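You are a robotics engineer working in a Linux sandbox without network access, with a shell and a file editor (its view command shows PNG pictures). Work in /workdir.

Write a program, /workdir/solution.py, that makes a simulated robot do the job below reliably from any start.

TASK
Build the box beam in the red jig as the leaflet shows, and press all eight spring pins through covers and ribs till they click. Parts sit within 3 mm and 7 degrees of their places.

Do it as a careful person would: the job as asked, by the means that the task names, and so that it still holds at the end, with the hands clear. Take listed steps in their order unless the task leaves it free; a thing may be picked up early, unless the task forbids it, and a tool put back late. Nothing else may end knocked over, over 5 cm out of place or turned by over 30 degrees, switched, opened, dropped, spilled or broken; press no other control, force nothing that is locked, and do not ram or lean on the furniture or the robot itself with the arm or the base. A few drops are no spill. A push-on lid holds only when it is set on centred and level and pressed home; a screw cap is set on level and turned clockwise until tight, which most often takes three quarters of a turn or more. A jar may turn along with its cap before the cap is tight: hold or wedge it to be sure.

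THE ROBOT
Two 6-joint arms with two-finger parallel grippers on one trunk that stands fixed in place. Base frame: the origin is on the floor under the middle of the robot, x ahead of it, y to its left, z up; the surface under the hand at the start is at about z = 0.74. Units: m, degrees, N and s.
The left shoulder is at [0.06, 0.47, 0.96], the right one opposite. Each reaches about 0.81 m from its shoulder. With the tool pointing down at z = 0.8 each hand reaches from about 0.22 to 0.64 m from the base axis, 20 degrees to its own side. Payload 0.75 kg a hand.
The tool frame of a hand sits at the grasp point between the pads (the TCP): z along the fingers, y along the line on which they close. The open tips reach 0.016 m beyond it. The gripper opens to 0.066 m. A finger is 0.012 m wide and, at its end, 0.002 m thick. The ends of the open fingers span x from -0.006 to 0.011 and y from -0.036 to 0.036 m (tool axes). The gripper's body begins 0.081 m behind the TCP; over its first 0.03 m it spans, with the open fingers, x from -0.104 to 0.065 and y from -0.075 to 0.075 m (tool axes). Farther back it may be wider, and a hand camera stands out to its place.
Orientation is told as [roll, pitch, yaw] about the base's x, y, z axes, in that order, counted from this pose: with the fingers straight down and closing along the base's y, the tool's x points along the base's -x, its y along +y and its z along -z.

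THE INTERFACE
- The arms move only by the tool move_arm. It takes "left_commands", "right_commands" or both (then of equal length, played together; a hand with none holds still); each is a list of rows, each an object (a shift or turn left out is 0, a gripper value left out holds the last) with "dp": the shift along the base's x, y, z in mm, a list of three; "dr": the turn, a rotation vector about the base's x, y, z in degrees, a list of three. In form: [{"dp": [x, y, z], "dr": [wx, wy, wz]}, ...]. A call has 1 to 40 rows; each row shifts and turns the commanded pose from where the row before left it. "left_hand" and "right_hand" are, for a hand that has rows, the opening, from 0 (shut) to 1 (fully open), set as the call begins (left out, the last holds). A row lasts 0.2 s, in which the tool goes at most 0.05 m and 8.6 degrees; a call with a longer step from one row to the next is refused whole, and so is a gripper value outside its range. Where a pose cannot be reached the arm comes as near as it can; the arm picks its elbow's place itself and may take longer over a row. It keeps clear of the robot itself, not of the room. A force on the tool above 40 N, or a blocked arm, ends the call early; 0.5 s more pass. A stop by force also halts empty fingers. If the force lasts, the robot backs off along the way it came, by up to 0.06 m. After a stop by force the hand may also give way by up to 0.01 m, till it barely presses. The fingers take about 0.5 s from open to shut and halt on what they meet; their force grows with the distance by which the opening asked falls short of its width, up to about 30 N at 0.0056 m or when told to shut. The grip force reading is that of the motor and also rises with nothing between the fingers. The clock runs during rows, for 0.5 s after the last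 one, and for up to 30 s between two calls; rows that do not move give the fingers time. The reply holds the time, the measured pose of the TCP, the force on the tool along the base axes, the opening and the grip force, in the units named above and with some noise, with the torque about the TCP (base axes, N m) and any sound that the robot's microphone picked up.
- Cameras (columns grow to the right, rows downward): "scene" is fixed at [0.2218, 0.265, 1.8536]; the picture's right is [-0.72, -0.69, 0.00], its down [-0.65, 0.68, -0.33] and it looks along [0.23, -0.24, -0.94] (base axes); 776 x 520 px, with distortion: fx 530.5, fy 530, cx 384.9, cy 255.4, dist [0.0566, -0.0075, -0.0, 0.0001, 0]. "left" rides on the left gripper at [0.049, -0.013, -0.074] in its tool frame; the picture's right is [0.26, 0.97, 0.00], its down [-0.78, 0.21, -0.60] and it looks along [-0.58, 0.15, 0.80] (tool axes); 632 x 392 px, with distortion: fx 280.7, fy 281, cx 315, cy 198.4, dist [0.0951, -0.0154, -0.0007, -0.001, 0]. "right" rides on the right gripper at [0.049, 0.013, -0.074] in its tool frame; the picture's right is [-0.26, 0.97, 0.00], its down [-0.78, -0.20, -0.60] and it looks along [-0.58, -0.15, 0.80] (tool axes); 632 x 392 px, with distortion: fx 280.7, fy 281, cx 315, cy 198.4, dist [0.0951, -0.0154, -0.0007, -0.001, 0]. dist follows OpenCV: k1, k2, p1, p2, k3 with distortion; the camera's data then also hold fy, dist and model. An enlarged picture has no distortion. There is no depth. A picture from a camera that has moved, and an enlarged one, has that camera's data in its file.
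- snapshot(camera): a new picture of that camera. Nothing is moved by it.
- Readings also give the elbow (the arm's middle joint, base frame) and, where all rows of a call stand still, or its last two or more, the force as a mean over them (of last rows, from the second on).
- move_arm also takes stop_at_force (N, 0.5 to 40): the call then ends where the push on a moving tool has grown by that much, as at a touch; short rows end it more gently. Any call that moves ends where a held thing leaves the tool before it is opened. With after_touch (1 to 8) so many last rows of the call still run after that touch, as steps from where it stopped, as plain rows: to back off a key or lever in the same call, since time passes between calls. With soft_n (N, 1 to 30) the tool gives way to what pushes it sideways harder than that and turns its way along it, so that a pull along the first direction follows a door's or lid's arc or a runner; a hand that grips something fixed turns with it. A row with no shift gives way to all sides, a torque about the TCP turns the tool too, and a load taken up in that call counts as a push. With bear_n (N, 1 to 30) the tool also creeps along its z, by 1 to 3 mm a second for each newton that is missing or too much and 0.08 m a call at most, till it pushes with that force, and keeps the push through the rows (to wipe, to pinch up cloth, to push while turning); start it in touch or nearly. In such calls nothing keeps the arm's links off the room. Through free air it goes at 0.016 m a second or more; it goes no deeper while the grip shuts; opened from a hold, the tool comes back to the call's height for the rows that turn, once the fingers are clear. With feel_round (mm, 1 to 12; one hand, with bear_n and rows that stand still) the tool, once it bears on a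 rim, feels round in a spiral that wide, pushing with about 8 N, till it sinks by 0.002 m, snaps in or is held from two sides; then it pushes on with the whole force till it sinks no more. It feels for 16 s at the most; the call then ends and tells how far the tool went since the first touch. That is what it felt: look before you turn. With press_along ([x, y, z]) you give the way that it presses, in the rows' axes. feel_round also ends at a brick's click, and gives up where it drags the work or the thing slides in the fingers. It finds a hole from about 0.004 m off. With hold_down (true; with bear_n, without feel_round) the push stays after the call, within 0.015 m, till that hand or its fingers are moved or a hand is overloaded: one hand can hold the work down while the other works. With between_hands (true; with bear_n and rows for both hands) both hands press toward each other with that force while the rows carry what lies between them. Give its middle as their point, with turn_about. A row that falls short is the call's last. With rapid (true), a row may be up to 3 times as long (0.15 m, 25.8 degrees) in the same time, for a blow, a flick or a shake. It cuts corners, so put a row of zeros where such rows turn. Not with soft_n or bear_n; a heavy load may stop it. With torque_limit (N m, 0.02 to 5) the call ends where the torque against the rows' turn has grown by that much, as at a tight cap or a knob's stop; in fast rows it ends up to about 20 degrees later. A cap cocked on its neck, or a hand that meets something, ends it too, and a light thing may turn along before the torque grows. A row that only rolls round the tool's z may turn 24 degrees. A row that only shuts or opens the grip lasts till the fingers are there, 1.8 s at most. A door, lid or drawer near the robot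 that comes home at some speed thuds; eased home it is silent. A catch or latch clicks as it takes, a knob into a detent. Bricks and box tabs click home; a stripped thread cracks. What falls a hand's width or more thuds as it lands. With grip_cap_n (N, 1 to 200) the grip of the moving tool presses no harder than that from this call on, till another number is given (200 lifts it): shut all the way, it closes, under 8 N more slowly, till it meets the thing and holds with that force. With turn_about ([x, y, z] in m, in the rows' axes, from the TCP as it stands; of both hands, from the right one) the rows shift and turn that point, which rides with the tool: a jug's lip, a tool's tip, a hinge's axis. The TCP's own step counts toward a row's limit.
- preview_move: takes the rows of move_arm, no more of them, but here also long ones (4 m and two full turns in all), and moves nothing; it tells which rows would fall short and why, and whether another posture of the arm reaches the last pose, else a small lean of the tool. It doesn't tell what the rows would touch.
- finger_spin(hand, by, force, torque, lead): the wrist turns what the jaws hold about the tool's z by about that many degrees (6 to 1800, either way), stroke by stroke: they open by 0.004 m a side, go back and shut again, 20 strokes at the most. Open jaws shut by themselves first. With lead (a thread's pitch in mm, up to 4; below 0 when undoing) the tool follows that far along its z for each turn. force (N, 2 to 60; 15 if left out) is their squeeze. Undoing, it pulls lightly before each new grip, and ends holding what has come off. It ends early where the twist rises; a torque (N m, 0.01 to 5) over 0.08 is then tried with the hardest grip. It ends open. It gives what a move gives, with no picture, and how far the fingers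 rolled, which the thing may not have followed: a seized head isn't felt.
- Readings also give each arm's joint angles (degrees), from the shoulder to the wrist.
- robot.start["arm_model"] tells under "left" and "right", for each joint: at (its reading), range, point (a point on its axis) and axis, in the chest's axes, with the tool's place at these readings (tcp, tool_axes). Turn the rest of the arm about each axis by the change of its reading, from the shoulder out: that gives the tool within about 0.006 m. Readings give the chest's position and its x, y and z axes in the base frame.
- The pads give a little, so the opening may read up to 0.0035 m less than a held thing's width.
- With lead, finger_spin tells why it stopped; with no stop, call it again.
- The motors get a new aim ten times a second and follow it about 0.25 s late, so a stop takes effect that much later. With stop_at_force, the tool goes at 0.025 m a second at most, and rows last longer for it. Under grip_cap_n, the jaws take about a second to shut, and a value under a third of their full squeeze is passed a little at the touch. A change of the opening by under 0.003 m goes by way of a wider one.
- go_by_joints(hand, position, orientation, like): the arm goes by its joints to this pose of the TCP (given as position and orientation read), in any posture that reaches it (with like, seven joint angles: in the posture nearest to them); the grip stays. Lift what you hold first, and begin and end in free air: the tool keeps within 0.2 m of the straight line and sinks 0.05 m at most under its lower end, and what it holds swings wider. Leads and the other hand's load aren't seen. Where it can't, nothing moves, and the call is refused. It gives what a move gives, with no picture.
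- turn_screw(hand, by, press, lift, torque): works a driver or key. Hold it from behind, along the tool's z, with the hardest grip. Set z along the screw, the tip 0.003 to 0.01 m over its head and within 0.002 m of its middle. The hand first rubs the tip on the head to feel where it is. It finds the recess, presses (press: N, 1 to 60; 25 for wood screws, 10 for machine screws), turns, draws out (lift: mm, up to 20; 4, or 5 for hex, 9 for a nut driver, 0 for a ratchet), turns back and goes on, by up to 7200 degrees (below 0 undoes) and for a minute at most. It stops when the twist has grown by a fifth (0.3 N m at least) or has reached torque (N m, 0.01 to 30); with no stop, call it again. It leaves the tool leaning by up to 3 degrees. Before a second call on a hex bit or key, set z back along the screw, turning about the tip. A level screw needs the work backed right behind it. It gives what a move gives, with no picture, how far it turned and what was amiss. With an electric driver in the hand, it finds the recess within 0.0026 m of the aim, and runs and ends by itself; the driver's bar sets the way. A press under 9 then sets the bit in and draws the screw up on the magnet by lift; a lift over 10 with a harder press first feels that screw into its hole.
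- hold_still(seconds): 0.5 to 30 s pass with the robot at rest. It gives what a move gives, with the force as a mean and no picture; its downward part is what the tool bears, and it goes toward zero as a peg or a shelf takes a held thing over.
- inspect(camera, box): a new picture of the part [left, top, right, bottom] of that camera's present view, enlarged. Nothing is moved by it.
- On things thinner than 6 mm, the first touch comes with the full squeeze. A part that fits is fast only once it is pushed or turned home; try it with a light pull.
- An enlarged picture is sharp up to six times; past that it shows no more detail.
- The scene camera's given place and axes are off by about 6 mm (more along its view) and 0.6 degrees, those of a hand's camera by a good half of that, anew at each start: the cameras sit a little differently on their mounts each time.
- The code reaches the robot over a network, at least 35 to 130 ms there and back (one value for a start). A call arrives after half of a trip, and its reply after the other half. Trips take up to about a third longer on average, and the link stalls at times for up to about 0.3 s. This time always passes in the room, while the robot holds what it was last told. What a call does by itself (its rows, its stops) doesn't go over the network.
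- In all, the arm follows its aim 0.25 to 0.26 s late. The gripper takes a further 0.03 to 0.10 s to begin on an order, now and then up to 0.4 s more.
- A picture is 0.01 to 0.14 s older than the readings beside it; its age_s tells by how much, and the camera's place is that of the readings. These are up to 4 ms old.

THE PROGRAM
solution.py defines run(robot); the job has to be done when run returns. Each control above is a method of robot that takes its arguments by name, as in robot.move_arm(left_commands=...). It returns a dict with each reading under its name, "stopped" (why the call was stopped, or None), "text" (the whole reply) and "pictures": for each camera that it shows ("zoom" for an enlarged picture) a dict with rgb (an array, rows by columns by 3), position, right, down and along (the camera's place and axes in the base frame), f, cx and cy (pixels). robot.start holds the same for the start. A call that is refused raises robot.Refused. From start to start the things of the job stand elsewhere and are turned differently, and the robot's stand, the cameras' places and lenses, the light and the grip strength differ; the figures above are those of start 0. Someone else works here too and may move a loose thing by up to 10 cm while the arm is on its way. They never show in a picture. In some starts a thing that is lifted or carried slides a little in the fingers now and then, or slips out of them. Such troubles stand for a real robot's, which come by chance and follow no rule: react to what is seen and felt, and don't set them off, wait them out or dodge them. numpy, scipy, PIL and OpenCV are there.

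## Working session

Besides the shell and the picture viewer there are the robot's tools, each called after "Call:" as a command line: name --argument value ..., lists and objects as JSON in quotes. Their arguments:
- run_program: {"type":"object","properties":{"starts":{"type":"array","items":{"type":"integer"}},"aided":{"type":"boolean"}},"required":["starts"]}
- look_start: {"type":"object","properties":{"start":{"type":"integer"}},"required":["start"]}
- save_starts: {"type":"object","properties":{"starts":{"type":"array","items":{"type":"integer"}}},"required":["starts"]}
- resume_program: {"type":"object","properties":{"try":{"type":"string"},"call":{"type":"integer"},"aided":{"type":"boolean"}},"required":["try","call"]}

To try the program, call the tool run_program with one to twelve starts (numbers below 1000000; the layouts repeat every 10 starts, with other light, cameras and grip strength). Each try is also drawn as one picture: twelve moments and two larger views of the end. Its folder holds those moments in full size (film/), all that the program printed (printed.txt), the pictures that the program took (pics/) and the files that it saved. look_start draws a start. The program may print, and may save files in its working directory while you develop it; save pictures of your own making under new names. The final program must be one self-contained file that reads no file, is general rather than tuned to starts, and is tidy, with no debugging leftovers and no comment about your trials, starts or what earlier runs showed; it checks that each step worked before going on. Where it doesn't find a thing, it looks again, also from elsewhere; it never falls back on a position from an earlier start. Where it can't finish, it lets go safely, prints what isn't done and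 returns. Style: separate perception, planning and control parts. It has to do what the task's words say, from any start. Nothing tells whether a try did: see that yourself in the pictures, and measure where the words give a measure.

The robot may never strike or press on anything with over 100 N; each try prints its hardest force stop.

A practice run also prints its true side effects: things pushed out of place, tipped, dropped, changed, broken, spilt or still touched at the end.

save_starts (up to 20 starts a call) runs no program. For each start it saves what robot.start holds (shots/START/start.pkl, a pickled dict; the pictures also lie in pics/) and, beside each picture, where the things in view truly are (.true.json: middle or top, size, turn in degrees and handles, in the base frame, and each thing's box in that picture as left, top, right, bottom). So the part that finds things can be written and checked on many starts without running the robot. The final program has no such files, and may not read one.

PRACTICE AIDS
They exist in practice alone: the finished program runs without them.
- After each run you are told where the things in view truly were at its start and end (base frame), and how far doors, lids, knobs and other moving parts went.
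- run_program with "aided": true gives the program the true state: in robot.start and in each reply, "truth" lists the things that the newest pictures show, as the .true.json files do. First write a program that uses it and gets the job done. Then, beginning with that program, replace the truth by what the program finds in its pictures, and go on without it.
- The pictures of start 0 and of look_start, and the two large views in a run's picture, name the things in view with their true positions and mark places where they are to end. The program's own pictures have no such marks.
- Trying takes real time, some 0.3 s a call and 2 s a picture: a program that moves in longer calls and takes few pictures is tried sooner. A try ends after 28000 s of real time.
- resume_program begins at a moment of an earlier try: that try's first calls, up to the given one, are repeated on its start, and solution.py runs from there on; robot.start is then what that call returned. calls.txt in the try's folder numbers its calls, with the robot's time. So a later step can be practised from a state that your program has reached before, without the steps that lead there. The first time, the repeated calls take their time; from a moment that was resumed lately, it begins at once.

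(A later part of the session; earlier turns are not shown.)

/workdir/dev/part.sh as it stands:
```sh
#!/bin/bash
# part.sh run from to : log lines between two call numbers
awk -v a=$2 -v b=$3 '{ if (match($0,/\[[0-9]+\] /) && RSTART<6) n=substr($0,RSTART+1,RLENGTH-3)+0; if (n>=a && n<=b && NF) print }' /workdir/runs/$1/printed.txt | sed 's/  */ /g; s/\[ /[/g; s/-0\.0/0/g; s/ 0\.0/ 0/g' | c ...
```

Call:
run_program --starts '[37,39,32,35]' --aided true

```text
start 37: the program ran to its end; ended at 376 s after 138 calls; force stops 0; side effects: none; picture: runs/039_start37/film.png
truly, at the start (base frame, m): notched channel middle [0.375, -0.029, 0.763], turned -98.0 degrees; flanged rib middle [0.527, 0.137, 0.759], turned 7.0 degrees; flanged rib middle [0.565, 0.305, 0.759], turned -76.0 degrees; flanged rib middle [0.511, 0.253, 0.759], turned -78.0 degrees; flanged rib middle [0.431, 0.302, 0.759], turned -103.0 degrees; baffle plate middle [0.595, 0.23, 0.779], turned -90.0 degrees; baffle plate middle [0.595, 0.19, 0.779], turned -90.0 degrees; baffle plate middle [0.595, 0.15, 0.779], turned -90.0 degrees; hat cover middle [0.382, -0.383, 0.748], turned -84.0 degrees; hat cover middle [0.457, -0.34, 0.748], turned -86.0 degrees; spring pin middle [0.366, -0.258, 0.746], turned 22.0 degrees; spring pin middle [0.479, -0.065, 0.749], turned -92.0 degrees; spring pin middle [0.319, -0.203, 0.746], turned 7.0 degrees; spring pin middle [0.529, -0.278, 0.746], turned -114.0 degrees; spring pin middle [0.627, -0.214, 0.748], turned -85.0 degrees; spring pin middle [0.78, -0.43, 0.746], turned 29.0 degrees
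truly, at the end (base frame, m): notched channel middle [0.375, -0.029, 0.763], turned -98.0 degrees; flanged rib middle [0.527, 0.137, 0.759], turned 7.0 degrees; flanged rib middle [0.565, 0.305, 0.759], turned -76.0 degrees; flanged rib middle [0.511, 0.253, 0.759], turned -78.0 degrees; flanged rib middle [0.4, 0.152, 0.759], turned 144.0 degrees; baffle plate middle [0.595, 0.23, 0.779], turned -90.0 degrees; baffle plate middle [0.595, 0.19, 0.779], turned -90.0 degrees; baffle plate middle [0.595, 0.15, 0.779], turned -90.0 degrees; hat cover middle [0.382, -0.383, 0.748], turned -84.0 degrees; hat cover middle [0.457, -0.34, 0.748], turned -86.0 degrees; spring pin middle [0.366, -0.263, 0.746], turned 143.0 degrees; spring pin middle [0.479, -0.065, 0.749], turned -92.0 degrees; spring pin middle [0.319, -0.203, 0.746], turned 7.0 degrees; spring pin middle [0.529, -0.278, 0.746], turned -114.0 degrees; spring pin middle [0.627, -0.214, 0.748], turned -85.0 degrees; spring pin middle [0.456, -0.218, 0.746], turned -167.0 degrees

start 39: the program ran to its end; ended at 720 s after 294 calls; force stops 0; side effects: none; picture: runs/039_start39/film.png
truly, at the start (base frame, m): notched channel middle [0.43, 0.003, 0.763], turned -91.0 degrees; flanged rib middle [0.335, 0.25, 0.759], turned 172.0 degrees; flanged rib middle [0.551, 0.401, 0.759], turned 100.0 degrees; flanged rib middle [0.708, 0.134, 0.759], turned -164.0 degrees; flanged rib middle [0.438, 0.419, 0.759], turned 165.0 degrees; baffle plate middle [0.595, 0.33, 0.779], turned -90.0 degrees; baffle plate middle [0.595, 0.29, 0.779], turned -90.0 degrees; baffle plate middle [0.595, 0.25, 0.779], turned -90.0 degrees; hat cover middle [0.328, -0.219, 0.748], turned -91.0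 degrees; hat cover middle [0.438, -0.237, 0.748], turned 113.0 degrees; spring pin middle [0.65, -0.228, 0.746], turned 49.0 degrees; spring pin middle [0.679, -0.443, 0.746], turned -152.0 degrees; spring pin middle [0.356, -0.377, 0.746], turned -179.0 degrees; spring pin middle [0.648, -0.061, 0.746], turned 153.0 degrees; spring pin middle [0.432, -0.395, 0.746], turned -77.0 degrees; spring pin middle [0.346, 0.046, 0.746], turned -84.0 degrees
truly, at the end (base frame, m): notched channel middle [0.43, 0.003, 0.763], turned -91.0 degrees; flanged rib middle [0.374, 0.285, 0.759], turned 126.0 degrees; flanged rib middle [0.551, 0.401, 0.759], turned 100.0 degrees; flanged rib middle [0.441, 0.221, 0.759], turned 127.0 degrees; flanged rib middle [0.63, 0.068, 0.755], turned 0.0 degrees; baffle plate middle [0.595, 0.33, 0.779], turned -90.0 degrees; hat cover middle [0.328, -0.219, 0.748], turned -91.0 degrees; hat cover middle [0.438, -0.237, 0.748], turned 113.0 degrees; spring pin middle [0.348, -0.068, 0.746], turned -106.0 degrees; spring pin middle [0.323, -0.114, 0.746], turned -143.0 degrees; spring pin middle [0.356, -0.377, 0.746], turned -179.0 degrees; spring pin middle [0.344, 0.13, 0.746], turned 145.0 degrees; spring pin middle [0.323, -0.025, 0.746], turned 109.0 degrees; spring pin middle [0.346, 0.046, 0.746], turned -84.0 degrees; spring pin middle [0.696, -0.193, 0.746], turned -81.0 degrees; spring pin middle [0.491, -0.044, 0.746], turned -8.0 degrees

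start 32: the program ran to its end; ended at 668 s after 255 calls; force stops 0; side effects: none; picture: runs/039_start32/film.png
truly, at the start (base frame, m): notched channel middle [0.361, 0.056, 0.763], turned -92.0 degrees; flanged rib middle [0.353, 0.348, 0.759], turned 74.0 degrees; flanged rib middle [0.272, 0.064, 0.759], turned -168.0 degrees; flanged rib middle [0.282, 0.24, 0.759], turned -38.0 degrees; flanged rib middle [0.409, 0.283, 0.759], turned 154.0 degrees; baffle plate middle [0.545, 0.28, 0.779], turned -90.0 degrees; baffle plate middle [0.545, 0.24, 0.779], turned -90.0 degrees; baffle plate middle [0.545, 0.2, 0.779], turned -90.0 degrees; hat cover middle [0.331, -0.393, 0.748], turned 42.0 degrees; hat cover middle [0.443, -0.352, 0.748], turned -96.0 degrees; spring pin middle [0.581, -0.224, 0.746], turned -110.0 degrees; spring pin middle [0.688, -0.272, 0.746], turned -158.0 degrees; spring pin middle [0.583, -0.359, 0.746], turned 164.0 degrees; spring pin middle [0.39, -0.145, 0.746], turned -93.0 degrees; spring pin middle [0.603, -0.076, 0.746], turned -159.0 degrees; spring pin middle [0.354, -0.239, 0.746], turned -173.0 degrees
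truly, at the end (base frame, m): notched channel middle [0.361, 0.056, 0.763], turned -92.0 degrees; flanged rib middle [0.353, 0.348, 0.759], turned 74.0 degrees; flanged rib middle [0.286, 0.131, 0.759], turned -162.0 degrees; flanged rib middle [0.543, -0.001, 0.759], turned 57.0 degrees; flanged rib middle [0.409, 0.283, 0.759], turned 154.0 degrees; baffle plate middle [0.545, 0.28, 0.779], turned -90.0 degrees; baffle plate middle [0.545, 0.24, 0.779], turned -90.0 degrees; baffle plate middle [0.545, 0.2, 0.779], turned -90.0 degrees; hat cover middle [0.331, -0.393, 0.748], turned 42.0 degrees; hat cover middle [0.443, -0.352, 0.748], turned -96.0 degrees; spring pin middle [0.581, -0.224, 0.746], turned -110.0 degrees; spring pin middle [0.271, -0.2, 0.746], turned 18.0 degrees; spring pin middle [0.404, -0.205, 0.746], turned -108.0 degrees; spring pin middle [0.39, -0.145, 0.746], turned -93.0 degrees; spring pin middle [0.293, -0.289, 0.746], turned 18.0 degrees; spring pin middle [0.34, -0.223, 0.746], turned 143.0 degrees

start 35: the program ran to its end; ended at 473 s after 187 calls; force stops 0; side effects: none; picture: runs/039_start35/film.png
truly, at the start (base frame, m): notched channel middle [0.378, -0.001, 0.763], turned 94.0 degrees; flanged rib middle [0.364, 0.207, 0.759], turned -17.0 degrees; flanged rib middle [0.375, 0.382, 0.759], turned 89.0 degrees; flanged rib middle [0.458, 0.429, 0.759], turned -146.0 degrees; flanged rib middle [0.666, 0.227, 0.759], turned -126.0 degrees; baffle plate middle [0.545, 0.38, 0.779], turned -90.0 degrees; baffle plate middle [0.545, 0.34, 0.779], turned -90.0 degrees; baffle plate middle [0.545, 0.3, 0.779], turned -90.0 degrees; hat cover middle [0.36, -0.292, 0.748], turned 118.0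 degrees; hat cover middle [0.493, -0.366, 0.748], turned -8.0 degrees; spring pin middle [0.627, -0.06, 0.746], turned -172.0 degrees; spring pin middle [0.625, 0.085, 0.746], turned -41.0 degrees; spring pin middle [0.27, 0.052, 0.746], turned 42.0 degrees; spring pin middle [0.407, -0.194, 0.746], turned 87.0 degrees; spring pin middle [0.673, -0.129, 0.746], turned 168.0 degrees; spring pin middle [0.442, -0.119, 0.746], turned -159.0 degrees
truly, at the end (base frame, m): notched channel middle [0.378, -0.001, 0.763], turned 94.0 degrees; flanged rib middle [0.436, 0.31, 0.759], turned 2.0 degrees; flanged rib middle [0.556, 0.128, 0.759], turned 16.0 degrees; flanged rib middle [0.458, 0.429, 0.759], turned -146.0 degrees; flanged rib middle [0.666, 0.227, 0.759], turned -126.0 degrees; baffle plate middle [0.545, 0.38, 0.779], turned -90.0 degrees; baffle plate middle [0.545, 0.34, 0.779], turned -90.0 degrees; baffle plate middle [0.545, 0.3, 0.779], turned -90.0 degrees; hat cover middle [0.36, -0.292, 0.748], turned 118.0 degrees; hat cover middle [0.493, -0.366, 0.748], turned -8.0 degrees; spring pin middle [0.343, -0.175, 0.746], turned -140.0 degrees; spring pin middle [0.34, 0.312, 0.746], turned 71.0 degrees; spring pin middle [0.294, 0.245, 0.746], turned 123.0 degrees; spring pin middle [0.272, 0.177, 0.746], turned 89.0 degrees; spring pin middle [0.278, -0.197, 0.746], turned -179.0 degrees; spring pin middle [0.442, -0.119, 0.746], turned -159.0 degrees
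```

```bash
cd /workdir; for s in 37 39; do echo "#### $s"; dev/part.sh 039_start$s 0 999 150 | grep -v 'glide\|seen_pl\|step h[34-] \|step h-1\|^the \|^lea\|grip [1-9]\|look_at' | awk '/recognise/{if(r++%2)next} {print}' | cut -c1-130; done
```

```text
#### 37
=== checkpoint call 44 (goal 0) t=137 cpu=10
### hard pin
PUSH pin [784. -427. 746.] by right t43H way [-23. -12. 0.]
 [47] recognise 0.52/0.48 n96 d [0.5 -2.2 -0.3 0 0 0.2] TRUE[4.8 1.1 0.2]
PUSH pin [785. -429. 746.] by right t49L way [-23. -12. 0.]
 [50] recognise 0.60/0.54 n81 d [-0.7 1.2 -0.6 -0.2 -0.1 -0.8] TRUE[3.8 2.1 -0.3]
 [53] step h0 [-0.1 -1.2 -1.0] rot 0.8
 [55] step h0 [-0.5 -0.5 -0.4] rot 0.2
SURVEY baf[599 150 779] baf[598 190 779] baf[598 230 779] cha[379 -29 763] rib[530 137 759] rib[568 305 759] rib[435 302 759] rib[
PICK pin [773. -435. 746.] by right t45L o30 w12 sk[36 0] cost 7.6 final False
 [70] recognise 0.57/0.53 n91 d [-0.7 -1.3 -0.5 0 0 0] TRUE[4.0 1.9 -0.1]
 [73] step h0 [0.6 0.6 1.3] rot 0.3
 [74] grip 0 -> 11.7 force 6.5
 [75] grip 0 -> 10.8 force 24.6
 [77] hold #2 0.27/0.19 0.50/0.45 0.59/0.56 d [7.6 -1.7 -1.8 -0.1 -0.3 -1.5] TRUE[6.0 0.4 -2.2]
SET DOWN [453. -199. 745.] t44L
 [80] hold #0 0.50/0.49 0.52/0.50 d [0 0 -0.1 -0.1 0 0] TRUE[4.9 -0.2 -1.2]
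SETTLED pin
### hard pin
PICK pin [712. -304. 746.] by right t32L o65.0 w45.0 sk[0 0] cost 4.6 final False
 [87] recognise 0.53/0.50 n92 d [-0.8 -0.7 -0.4 0 0 0.3]
 [89] step h5 [0.0 -1.1 5.9] rot 0.9
 [90] step h0 [-1.1 -1.1 0.2] rot 0.5
 [91] grip 0 -> 44.6 force 6.2
 [92] grip 0 -> 44.0 force 25.7
 [94] hold #0 0.62/0.54 0.67/0.55 d [0.3 0.4 -0.3 0.2 0 -0.2]
SET DOWN [310. 167. 745.] t33L
 [96] hold #0 0.65/0.59 0.67/0.56 d [0.1 0.2 0 0.1 0.1 -0.1]
SETTLED pin
=== checkpoint call 101 (goal 0) t=277 cpu=22
### end on
PICK pin [371. -258. 746.] by right t42L o65.0 w45.0 sk[0 0] cost 3.1 final False
 [104] recognise 0.53/0.49 n92 d [0.8 0.7 -0.3 -0.1 0 0.8] TRUE[6.6 1.2 0.2]
 [106] step h5 [-1.1 -0.3 4.7] rot 0.3
 [107] step h0 [0.4 0.1 1.0] rot 0.9
 [108] grip 0 -> 44.6 force 4.2
 [109] grip 0 -> 44.1 force 26.1
 [111] hold #0 0.66/0.58 0.69/0.60 d [-0.5 0.1 0.6 0.1 0 0.2] TRUE[7.2 1.0 -0.7]
HELD [-0.4 -0.2 0.8 0 0.2 -0.2]
SET DOWN [359. -282. 745.] t42L
 [114] hold #0 0.56/0.39 0.56/0.36 d [0.1 -0.1 0 -0.1 0 0.1] TRUE[4.0 1.1 0.2]
SETTLED pin
### skew
no forced grasp
### high rib
PICK rib [435. 302. 759.] by left t42L o56 w18 sk[42 0] cost 5.7 final False
 [124] recognise 0.60/0.57 n279 d [-1.2 0.1 -0.3 -0.1 0 0.3] TRUE[2.5 0 -0.4]
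 [127] step h0 [-0.5 0 -0.3] rot 0.5
 [128] grip 0 -> 17.2 force 26.6
 [130] hold #1 0.53/0.44 0.64/0.59 d [-3.3 -2.1 0.2 -0.1 0.1 0.6] TRUE[2.1 -0.6 -0.4]
HELD [-2.7 0.1 1.8 -0.4 0.3 -0.4]
SET DOWN [403. 154. 740.] t42L
 [133] hold #0 0.67/0.64 0.67/0.65 d [0 0.1 -0.2 -0.1 0.1 -0.1] TRUE[3.9 0.8 -0.4]
SETTLED rib
=== checkpoint call 138 (goal 0) t=376 cpu=24
### rib drop
no drop
=== checkpoint call 138 (goal 0) t=376 cpu=24
SETTLED rib
RESULT calls 138 real 232
#### 39
=== checkpoint call 45 (goal 0) t=141 cpu=10
### hard pin
PICK pin [646. -63. 746.] by right t37L o24 w12 sk[0 -14] cost 6.9 final False
 [48] recognise 0.50/0.46 n81 d [-0.3 0.6 -0.1 0 0 -0.6] TRUE[-1.9 -1.9 0.4]
 [50] step h7 [1.3 0.1 7.2] rot 0.2
 [51] step h0 [1.5 -0.1 4.1] rot 0.5
 [52] grip 0 -> 11.2 force 6.4
 [53] grip 0 -> 10.4 force 17.9
 [55] hold #1 0.30/0.25 0.38/0.32 0.41/0.34 d [0.6 1.2 0.4 1.8 -1.0 0.7] TRUE[-0.7 -0.2 0.8]
SET DOWN [330. 114. 745.] t33L
 [57] hold #1 0.37/0.33 0.42/0.38 0.47/0.41 d [0.5 0.1 -0.2 -0.1 0.1 0.1] TRUE[0.5 1.8 -2.2]
SETTLED pin
### hard pin
PICK pin [648. -230. 746.] by right t28L o30 w12 sk[24 0] cost 5.5 final False
 [64] recognise 0.74/0.51 n152 d [1.4 0.2 0 0 0 -0.2]
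 [64] recognise 0.31/0.21 n105 d [-0.8 1.1 -0.1 -0.2 -0.1 -1.9] TRUE[1.9 -4.8 0.4]
 [67] step h0 [0.8 0.7 0.7] rot 0.3
 [68] grip 0 -> 13.5 force 5.0
 [69] grip 0 -> 13.0 force 20.4
 [71] hold #1 0.36/0.30 0.54/0.51 d [1.5 1.0 -2.1 -0.3 -1.5 -2.8] TRUE[0.6 -2.3 -1.1]
SET DOWN [365. -73. 745.] t26L
 [74] hold #0 0.51/0.49 0.53/0.51 d [0.1 0.1 0 0 0 0] TRUE[-4.8 0.8 -3.5]
SETTLED pin
### hard rib
PICK rib [708. 131. 759.] by left t52L o44 w18 sk[30 0] cost 5.5 final False
 [84] recognise 0.34/0.24 n139 d [-1.8 2.0 0 0 -0.1 -2.1] TRUE[-1.5 -0.7 0]
 [87] step h0 [-0.6 0.1 -0.5] rot 0.4
 [88] grip 0 -> 17.2 force 20.0
 [90] hold #1 0.49/0.36 0.58/0.49 d [2.8 -3.4 -0.6 -1.0 0.9 1.4] TRUE[1.0 -1.1 -1.1]
SET DOWN [440. 220. 740.] t51L
 [93] hold #0 0.57/0.50 0.58/0.51 d [-0.2 -0.1 -0.1 0.1 0.1 -0.3] TRUE[0.3 -0.6 -1.2]
SETTLED rib
=== checkpoint call 98 (goal 0) t=276 cpu=15
### end on
PICK pin [427. -394. 747.] by right t42L o65.0 w45.0 sk[0 0] cost 1.5 final False
 [103] recognise 0.35/0.14 n102 d [6.4 -0.9 0.6 -0.4 1.2 6.6] TRUE[-4.9 1.1 0.6]
 [105] step h5 [-0.6 0.1 3.6] rot 0.3
 [106] step h0 [0.7 0.5 1.7] rot 0.7
 [107] grip 0 -> 44.9 force 5.7
 [108] grip 0 -> 44.1 force 19.6
 [110] hold #0 0.61/0.44 0.62/0.46 d [0 0 0.3 0 0.1 0] TRUE[-3.0 -2.4 0.5]
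HELD [0.7 0 1.3 0 0.2 -0.1]
SET DOWN [300. -29. 745.] t42L
 [113] hold #0 0.59/0.40 0.60/0.41 d [0 0 0 0 0.1 -0.1] TRUE[-2.2 2.8 -1.4]
SETTLED pin
### skew
PICK pin [675. -446. 746.] by right t45L o38 w12 sk[-48 0] cost 7.1 final False
 [121] recognise 0.31/0.19 n104 d [0.4 0.8 0.5 0.7 0.4 0.9] TRUE[-6.0 3.4 0.7]
 [124] step h0 [0.8 0.5 0.9] rot 0.7
 [125] grip 0 -> 13.5 force 5.4
 [126] grip 0 -> 13.1 force 20.0
 [128] hold #1 0.26/0.15 0.52/0.41 0.52/0.41 d [1.8 -1.9 0.8 -0.5 0 2.6] TRUE[-1.2 1.7 1.3]
HELD [1.5 -2.3 -1.3 -1.7 0.3 -1.9]
SET DOWN [335. -128. 745.] t45L
 [131] hold #0 0.50/0.37 0.50/0.40 0.50/0.41 d [0.1 0.1 -0.1 0 0 0.1] TRUE[-3.7 3.6 -1.9]
SETTLED pin
### high rib
PICK rib [337. 250. 759.] by left t42H o56 w18 sk[-42 0] cost 5.7 final False
 [140] recognise 0.41/0.29 n211 d [-1.1 0.6 -0.5 0 -0.2 -0.1] TRUE[0.8 0.4 -0.5]
 [143] step h0 [-1.8 0.7 -0.2] rot 0.3
 [144] grip 0 -> 17.1 force 20.0
 [146] hold #1 0.39/0.11 0.74/0.70 d [-6.1 -4.9 -0.6 -1.7 1.2 0.2] TRUE[0.5 0.5 -1.5]
HELD [4.7 0 4.8 0.6 1.6 0.2]
SET DOWN [374. 286. 740.] t40H
 [148] hold #0 0.71/0.68 0.71/0.68 d [0 0 -0.2 0.1 -0.1 0.1] TRUE[0.2 -0.1 -1.9]
SETTLED rib
=== checkpoint call 153 (goal 0) t=407 cpu=17
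### rib drop
PICK rib [441. 417. 759.] by left t0L o38 w18 sk[0 0] cost 0 final False
 [155] recognise 0.48/0.40 n185 d [-0.6 2.1 -0.8 -0.1 -0.3 0.4] TRUE[2.7 0.4 -0.9]
 [158] step h0 [-0.3 0.7 0.1] rot 1.1
 [159] grip 0 -> 16.4 force 19.8
 [161] hold #0 0.59/0.53 0.60/0.54 d [-1.0 -1.0 -0.1 0.3 0.8 0.3] TRUE[2.1 0.8 -1.5]
DROPPED rib [609.67 69.36 784.62]
SURVEY baf[596 248 779] baf[597 288 779] baf[597 328 779] cha[429 4 763] rib[554 399 759] rib[376 285 759] rib[632 67 749] rib[442
 now loose [631.82 66.79 748.82] [1. 0. -0.] TRUE[1.8 -1.2 -6.2]
=== checkpoint call 174 (goal 0) t=444 cpu=22
PICK rib [632. 67. 749.] by left t42L o66.0 w49 sk[0 0] cost 16.7 final False
 [177] recognise 0.33/0.15 n171 d [10.6 -2.5 0.9 0 0 5.4] TRUE[-21.3 13.7 -5.3]
!! [177] the rib is not where it was
SEARCH ['rib']
SURVEY baf[596 248 779] baf[597 288 779] baf[597 328 779] cha[429 4 763] rib[554 399 759] rib[376 285 759] rib[630 64 749] rib[442
PICK rib [630. 64. 749.] by left t42L o66.0 w49 sk[0 0] cost 16.8 final False
 [194] recognise 0.32/0.17 n160 d [11.3 1.3 0.8 0 0 4.7] TRUE[-22.9 13.5 -5.4]
!! [194] the rib is not where it was
SEARCH ['rib']
SURVEY baf[596 248 779] baf[597 288 779] baf[597 328 779] cha[429 4 763] rib[554 399 759] rib[376 285 759] rib[631 64 749] rib[442
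PICK rib [631. 64. 749.] by left t42L o66.0 w49 sk[0 0] cost 17.5 final False
 [211] recognise 0.46/0.21 n170 d [12.2 1.6 1.1 0 0 5.1] TRUE[-21.7 13.4 -4.9]
!! [211] the rib is not where it was
SEARCH ['rib']
SURVEY baf[596 248 779] baf[597 288 779] baf[597 328 779] cha[429 4 763] rib[554 399 759] rib[376 285 759] rib[630 64 749] rib[442
PUSH rib [630. 64. 749.] by left t43L way [1. 26. 0.]
 [228] recognise 0.17/0.08 n312 d [11.8 3.0 1.2 0.1 0.1 5.5] TRUE[-22.4 14.8 -4.7]
!! [228] the rib is not where it was
SEARCH ['rib']
SURVEY baf[596 248 779] baf[597 288 779] baf[597 328 779] cha[429 4 763] rib[554 399 759] rib[376 285 759] rib[630 64 749] rib[442
PICK rib [630. 64. 749.] by left t42L o66.0 w49 sk[0 0] cost 18.9 final False
 [245] recognise 0.35/0.18 n145 d [11.1 1.5 0.8 0 0 3.9] TRUE[-23.2 13.5 -5.4]
!! [245] the rib is not where it was
SEARCH ['rib']
SURVEY baf[596 248 779] baf[597 288 779] baf[597 328 779] cha[429 4 763] rib[554 399 759] rib[376 285 759] rib[631 64 749] rib[442
PICK rib [631. 64. 749.] by left t42L o66.0 w49 sk[0 0] cost 18.1 final False
 [262] recognise 0.29/0.13 n173 d [11.3 0.9 0.8 0 0 5.0] TRUE[-22.4 13.4 -5.2]
!! [262] the rib is not where it was
SEARCH ['rib']
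SURVEY baf[596 248 779] baf[597 288 779] baf[597 328 779] cha[429 4 763] rib[554 399 759] rib[376 285 759] rib[630 64 749] rib[442
PICK rib [630. 64. 749.] by left t42L o66.0 w49 sk[0 0] cost 17.0 final False
 [279] recognise 0.29/0.13 n169 d [12.5 1.9 0.8 0 0 2.9] TRUE[-22.5 13.6 -5.4]
!! [279] the rib is not where it was
SEARCH ['rib']
SURVEY baf[596 248 779] baf[597 288 779] baf[597 328 779] cha[429 4 763] rib[554 399 759] rib[376 285 759] rib[631 64 749] rib[442
UNSETTLED rib
RESULT calls 294 real 477
```

```bash
cd /workdir; wc -l src/*.py; ls runs | tail -12
```

```text
   212 src/a_geometry.py
   173 src/b_shapes.py
   285 src/c1_fitting.py
   185 src/c2_survey.py
   190 src/d_kinematics.py
   609 src/e_planning.py
   245 src/f_arm.py
   252 src/g_cell.py
   323 src/h_skills.py
   154 src/i_job.py
  2628 total
037_start10
037_start12
037_start16
037_start17
038_start22
038_start23
038_start27
038_start29
039_start32
039_start35
039_start37
039_start39
```

```bash
cd /workdir; cat src/g_cell.py
```

```text
# ======================================================================================
# CONTROL: what is known of the table, and how the robot looks for it
# ======================================================================================

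SURVEYED = np.array([200, -680]), np.array([900, 680])
SEARCHED = [np.array([x, side * y, TABLE]) for side in (-1, 1) for x, y in ((400, 110), (650, 110), (720, 350), (560, 520), (400, 350))]


class Thing:
    """A thing on the bench. It is loose on the table, held, set in the beam, perched on the beam, fixed, or lost."""

    def __init__(self, kind, at, state="loose"):
        self.kind, self.at, self.state = kind, at, state
        self.in_hand, self.grasp, self.failures, self.pushes, self.sighted = None, None, 0, 0, False

    def lies(self):
        return self.state not in ("held", "lost")

    def held_grasp(self):
        return Grasp(inverse(self.in_hand), self.grasp.point, self.grasp.width, 0, self.grasp.fine)

    def slip_doubt(self, tool, slide, swing, side):
        """Doubt about a held part, which may slide and swing between the pads, but only a little across them."""
        lever = -(tool @ self.in_hand)[:3, :3] @ self.grasp.point
        return doubt((slide, side / 3 + 0.1, slide), (side, swing, side), tool, lever)


class Bench:
    """The two arms, the cameras, and the things that they have found."""

    def __init__(self, robot):
        self.robot = robot
        self.arms = [Arm(robot, "left"), Arm(robot, "right")]
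        self.things, self.table_edge, self.refuted = [], 290.0, []
        self.scene = View(robot.start["pictures"]["scene"])

    def of(self, kind, *states):
        """The things of a kind, or of any if it is None, that are in one of the states, or in any if none is named."""
        return [thing for thing in self.things if kind in (None, thing.kind) and thing.state in (states or (thing.state,))]

    def shapes(self, *left_out):
        return [(thing.kind.shape, thing.at) for thing in self.things if thing not in left_out and thing.lies()]

    def obstacles(self, *left_out):
        return self.shapes(*left_out) + [(PLATFORM, np.eye(4))]

    def room(self, *left_out):
        return Room(self.obstacles(*left_out))

    def other(self, arm):
        return self.arms[arm is self.arms[0]]

    def room_for(self, arm):
        other = self.other(arm)
        return Room(self.obstacles() + [(shape, other.tool @ at) for shape, at in other.carried()])

    def park(self, *arms):
        for arm in arms:
            arm.park(self.room_for(arm))

    def summon(self, side):
        """The arm of that side, once the other is out of its way."""
        arm = self.arms[side == "right"]
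        self.park(self.other(arm))
        return arm

    def look_at(self, target, slope, earlier_views=()):
        """A hand's picture of a place from about that many degrees above the table, and from a new side if it can be."""
        sights = [unit(target - view.camera[:3, 3]) for view in earlier_views]

        def dislike(sight):
            return ((90 - angle_between(sight, -Z) - slope) / 20) ** 2 + sum(max(4 - angle_between(sight, s) / 10, 0) for s in sights)

        for arm in sorted(self.arms, key=lambda arm: np.linalg.norm(target - arm.linkage.shoulder) + 250 * arm.parked):
            tool = best_view(arm.model, target, (170, 230, 310), self.room(), dislike)
            if tool is not None:
                self.summon(arm.side).travel(tool, self.room(), FULL_OPENING)
                return arm.look()
        return None

    def recognise(self, view, thing):
        """Takes the pose of a thing that lies about from a hand's picture; tells whether it was there."""
        kind, screens = thing.kind, self.shapes(thing)
        guesses = [thing.at]
        if thing.state == "perched":
            fit = likeliest_fit([view], kind, thing.at, [doubt(1, 1.5), doubt(3, 6)], screens)
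        else:
            if kind is PIN:
                guesses.append(lay_pin(view.camera[:3, 3], thing.at @ pose((0, 0, 51), turn(180 * X)), screens))
            elif kind is RIB:
                guesses.append(nudged(thing.at, np.r_[0, 0, 0, 180 * Z]))
            fit = max((fit_shape([view], kind.shape, guess, resting_doubt(kind, guess, 4, 7), screens) for guess in guesses),
                      key=lambda fit: fit.merit)
        if fit.shows(kind):
            thing.at = kind.tidy(fit.at)
        return fit.shows(kind)

    def seen_place(self, view, place):
        """Where a pose in the beam lies for this picture's arm, going by the jig and by what is built."""
        marks = [thing for thing in self.of(JIG) + self.of(None, "set") if thing.kind is not PIN]
        screens = [(thing.kind.shape, thing.at) for thing in self.of(None, "held", "loose", "perched") + self.of(PIN, "set")]
        beam = joined([(thing.kind.shape, inverse(place) @ thing.at) for thing in marks])
        fit = fit_shape([view], beam, place, doubt(1.5, 0.3), screens)
        return fit.at if fit.shows(JIG) else place

    def true_up(self, view, place):
        """The view, with its camera moved so that the beam round that place is seen where it is."""
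        view.camera = place @ inverse(self.seen_place(view, place)) @ view.camera
        return view

    def scene_views(self, low, high):
        """Enlarged pictures of the scene camera that cover a patch of the table."""
        grid = np.stack(np.meshgrid(*(np.arange(a, b, 20.0) for a, b in zip(low, high)), [TABLE]), -1).reshape(-1, 3)
        pixels = self.scene.project(grid)
        pixels = pixels[self.scene.shows(pixels)]
        distance = np.linalg.norm(np.median(grid, axis=0) - self.scene.camera[:3, 3])
        size = self.scene.size * min(0.8 * self.scene.f / distance, 1.0)
        views = []
        while len(pixels):
            corner = np.clip(pixels[pixels[:, 0].argmin()] - 20, 0, None)
            corner[1] = pixels[pixels[:, 0] < corner[0] + size[0] - 20, 1].min() - 20
            corner = np.clip(corner, 0, self.scene.size - size)
            box = np.r_[corner, corner + size].astype(int).tolist()
            views.append(View(self.robot.inspect(camera="scene", box=box)["pictures"]["zoom"], self.scene.camera))
            inner = np.where(corner > 0, corner + 8, -1), np.where(corner + size < self.scene.size - 1, corner + size - 8, 1e4)
            pixels = pixels[~((pixels > inner[0]) & (pixels < inner[1])).all(1)]
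        return views

    def calibrate(self, jig):
        """Each hand looks at the jig and at its own fingers from several sides. Gives the jig's true pose."""
        calibration = Calibration([arm.model for arm in self.arms], jig)
        for arm in self.arms:
            outward = 1 if arm.side == "left" else -1
            for tilt, swing, roll, opening in ((5, 0, 0, 66), (25, -40, -60, 50), (35, 0, -140, 66),
                                               (45, 25, 120, 36), (20, 45, 70, 66), (30, -35, 160, 50)):
                target = calibration.jig()[:3, 3] + 50 * outward * Y
                tool = viewpoint(arm.model, target, 230, tilt, outward * swing, outward * roll)
                arm.travel(tool, self.room(), opening)
                view = arm.look()
                camera, view.camera, view.screens = view.camera, np.eye(4), []
                fit = fit_shape([view], fingers_shape(arm.width), arm.model.told_fingers, doubt(4.5, 0.35))
                if fit.support > 0.5:
                    calibration.see_fingers(arm.model, fit)
                view.camera, view.screens = arm.model.camera(arm.q), [(fingers_shape(arm.width), arm.tool)]
                fit = fit_shape([view], JIG.shape, calibration.jig(), calibration.expected_doubt(arm.model, arm.q), tries=10)
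                if fit.support > 0.5:
                    calibration.see_jig(arm.model, arm.q, inverse(view.camera) @ fit.at, fit.spread)
            self.park(arm)
        return calibration.jig()

    def take_stock(self):
        """Finds the jig, calibrates arms and scene camera on it, and finds everything else."""
        self.park(*self.arms)
        views = self.scene_views(*SURVEYED)
        top = top_view(views, *SURVEYED, 0.8)
        masks = colour_masks(top)
        self.add_leaflet(top, masks)
        fits = find_resting(top, masks["red"] & ~self.covered(top), JIG)
        if not fits:
            raise Setback("the jig is not to be seen")
        seen = fit_shape([top], JIG.shape, fits[0].at, doubt((8, 8, 12), (0.1, 0.1, 1))).at
        jig = self.calibrate(fits[0].at)
        self.scene.camera = shifted(self.scene.camera, (TABLE - seen[2, 3]) * Z)
        self.scene.camera = jig @ inverse(level_pose((*seen[:2, 3], TABLE), yaw_of(seen))) @ self.scene.camera
        for view in views:
            view.camera = self.scene.camera
        self.things = []
        self.first_survey(top_view(views, *SURVEYED, 0.8), jig)
        self.search()

    def add_leaflet(self, top, masks):
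        leaflet = find_leaflet(top, masks)
        if leaflet is not None:
            self.things.append(Thing(LEAFLET, leaflet, "fixed"))

    def covered(self, view, *kinds):
        """The pixels that known things of these kinds take up; with none named, all but the jig, which others may lie on."""
        taken = np.zeros(view.seen.shape, bool)
        for thing in self.things:
            if (thing.kind in kinds if kinds else thing.kind is not JIG) and thing.lies():
                rim = 1 if thing.state == "loose" else 7
                taken |= cv2.dilate(silhouette(view, thing.kind.shape, thing.at), np.ones((rim, rim))) > 0
        return taken

    def first_survey(self, top, jig):
        masks = colour_masks(top)
        self.table_edge = find_table_edge(top)
        self.add_leaflet(top, masks)
        self.things.append(Thing(JIG, jig, "fixed"))
        for fit in find_resting(top, masks["white"] & ~self.covered(top), PIN_STAND)[:1]:
            self.things.append(Thing(PIN_STAND, fit.at, "fixed"))
        for fit in find_resting(top, masks["plain"] & ~self.covered(top), FULL_RACK)[:1]:
            self.things += [Thing(RACK, fit.at, "fixed")] + [Thing(BAFFLE, fit.at @ slot) for slot in RACK_SLOTS]
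        for kind in (CHANNEL, RIB, BAFFLE, COVER, PIN):
            self.things += [Thing(kind, np.eye(4), "lost") for _ in range(kind.count - len(self.of(kind)))]
        self.find_lost(top, masks)

    def find_lost(self, view, masks, refuted=()):
        """Gives the lost things the places at which the picture shows things of their kind, but for refuted ones.

        A thing keeps the pose that a hand's camera has found if the picture agrees with it.
        """
        for kind in (CHANNEL, RIB, BAFFLE, COVER, PIN):
            for rests in (kind.rests[:1], kind.rests[1:]):
                if not (rests and self.of(kind, "lost")):
                    continue
                mask = masks[kind.colour] & ~(self.covered(view, LEAFLET, PIN) if kind is PIN else self.covered(view))
                for fit in find_resting(view, mask, kind, rests, self.shapes()):
                    lost = self.of(kind, "lost")
                    taken = [at for other, at in refuted if other is kind] + [thing.at for thing in self.of(kind) if thing.lies()]
                    if lost and fit.merit > (0.38 if kind is PIN else 0.52) and not any(kind.overlap(fit.at, at) for at in taken):
                        thing = min(lost, key=lambda thing: np.linalg.norm(kind.middle(thing.at) - kind.middle(fit.at)))
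                        thing.state, thing.sighted = "loose", thing.sighted and kind.resemble(thing.at, fit.at)
                        thing.at = thing.at if thing.sighted else kind.tidy(fit.at)

    def find_leaning(self, view, top, masks, thing):
        """Tries poses other than its rests for a lost thing: near its last one, and wherever its colour is left over."""
        kind, screens = thing.kind, self.shapes()
        guesses = [thing.at] + colour_guesses(top, masks[kind.colour] & ~self.covered(top, kind, LEAFLET, RACK), kind)
        fit = max((leaning_fit(view, kind, guess, screens) for guess in guesses), key=lambda fit: fit.merit)
        if fit.merit > 0.48 and fit.points > 60 and not any(kind.overlap(fit.at, other.at) for other in self.of(kind) if other.lies()):
            thing.at, thing.state, thing.sighted = fit.at, "perched", True

    def survey(self):
        """Finds the loose things anew, but for the baffles, which stand nearly edge-on to the scene camera."""
        self.park(*self.arms)
        top = top_view(self.scene_views(*SURVEYED), *SURVEYED, 0.8)
        for thing in self.of(None, "loose"):
            if thing.kind is not BAFFLE:
                thing.state = "lost"
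        self.find_lost(top, colour_masks(top), self.refuted)
        self.search()

    def search(self):
        """Looks for the lost things with the hands' cameras: where they were last seen, then all over the table."""
        traces = [thing.kind.middle(thing.at) for thing in self.of(None, "lost") if thing.at[2, 3] > TABLE - 10]
        for place in traces + SEARCHED:
            if not self.of(None, "lost"):
                return
            view = self.look_at(np.r_[place[:2], TABLE], 70)
            if view is None:
                continue
            top = top_view([view], place[:2] - 200, place[:2] + 200, 0.8)
            top.screens = view.screens
            top.seen &= cv2.dilate(silhouette(top, *view.screens[0]), np.ones((15, 15))) == 0
            masks = colour_masks(top)
            self.find_lost(top, masks)
            for thing in self.of(None, "lost"):
                if thing.kind is not PIN:
                    self.find_leaning(view, top, masks, thing)
```

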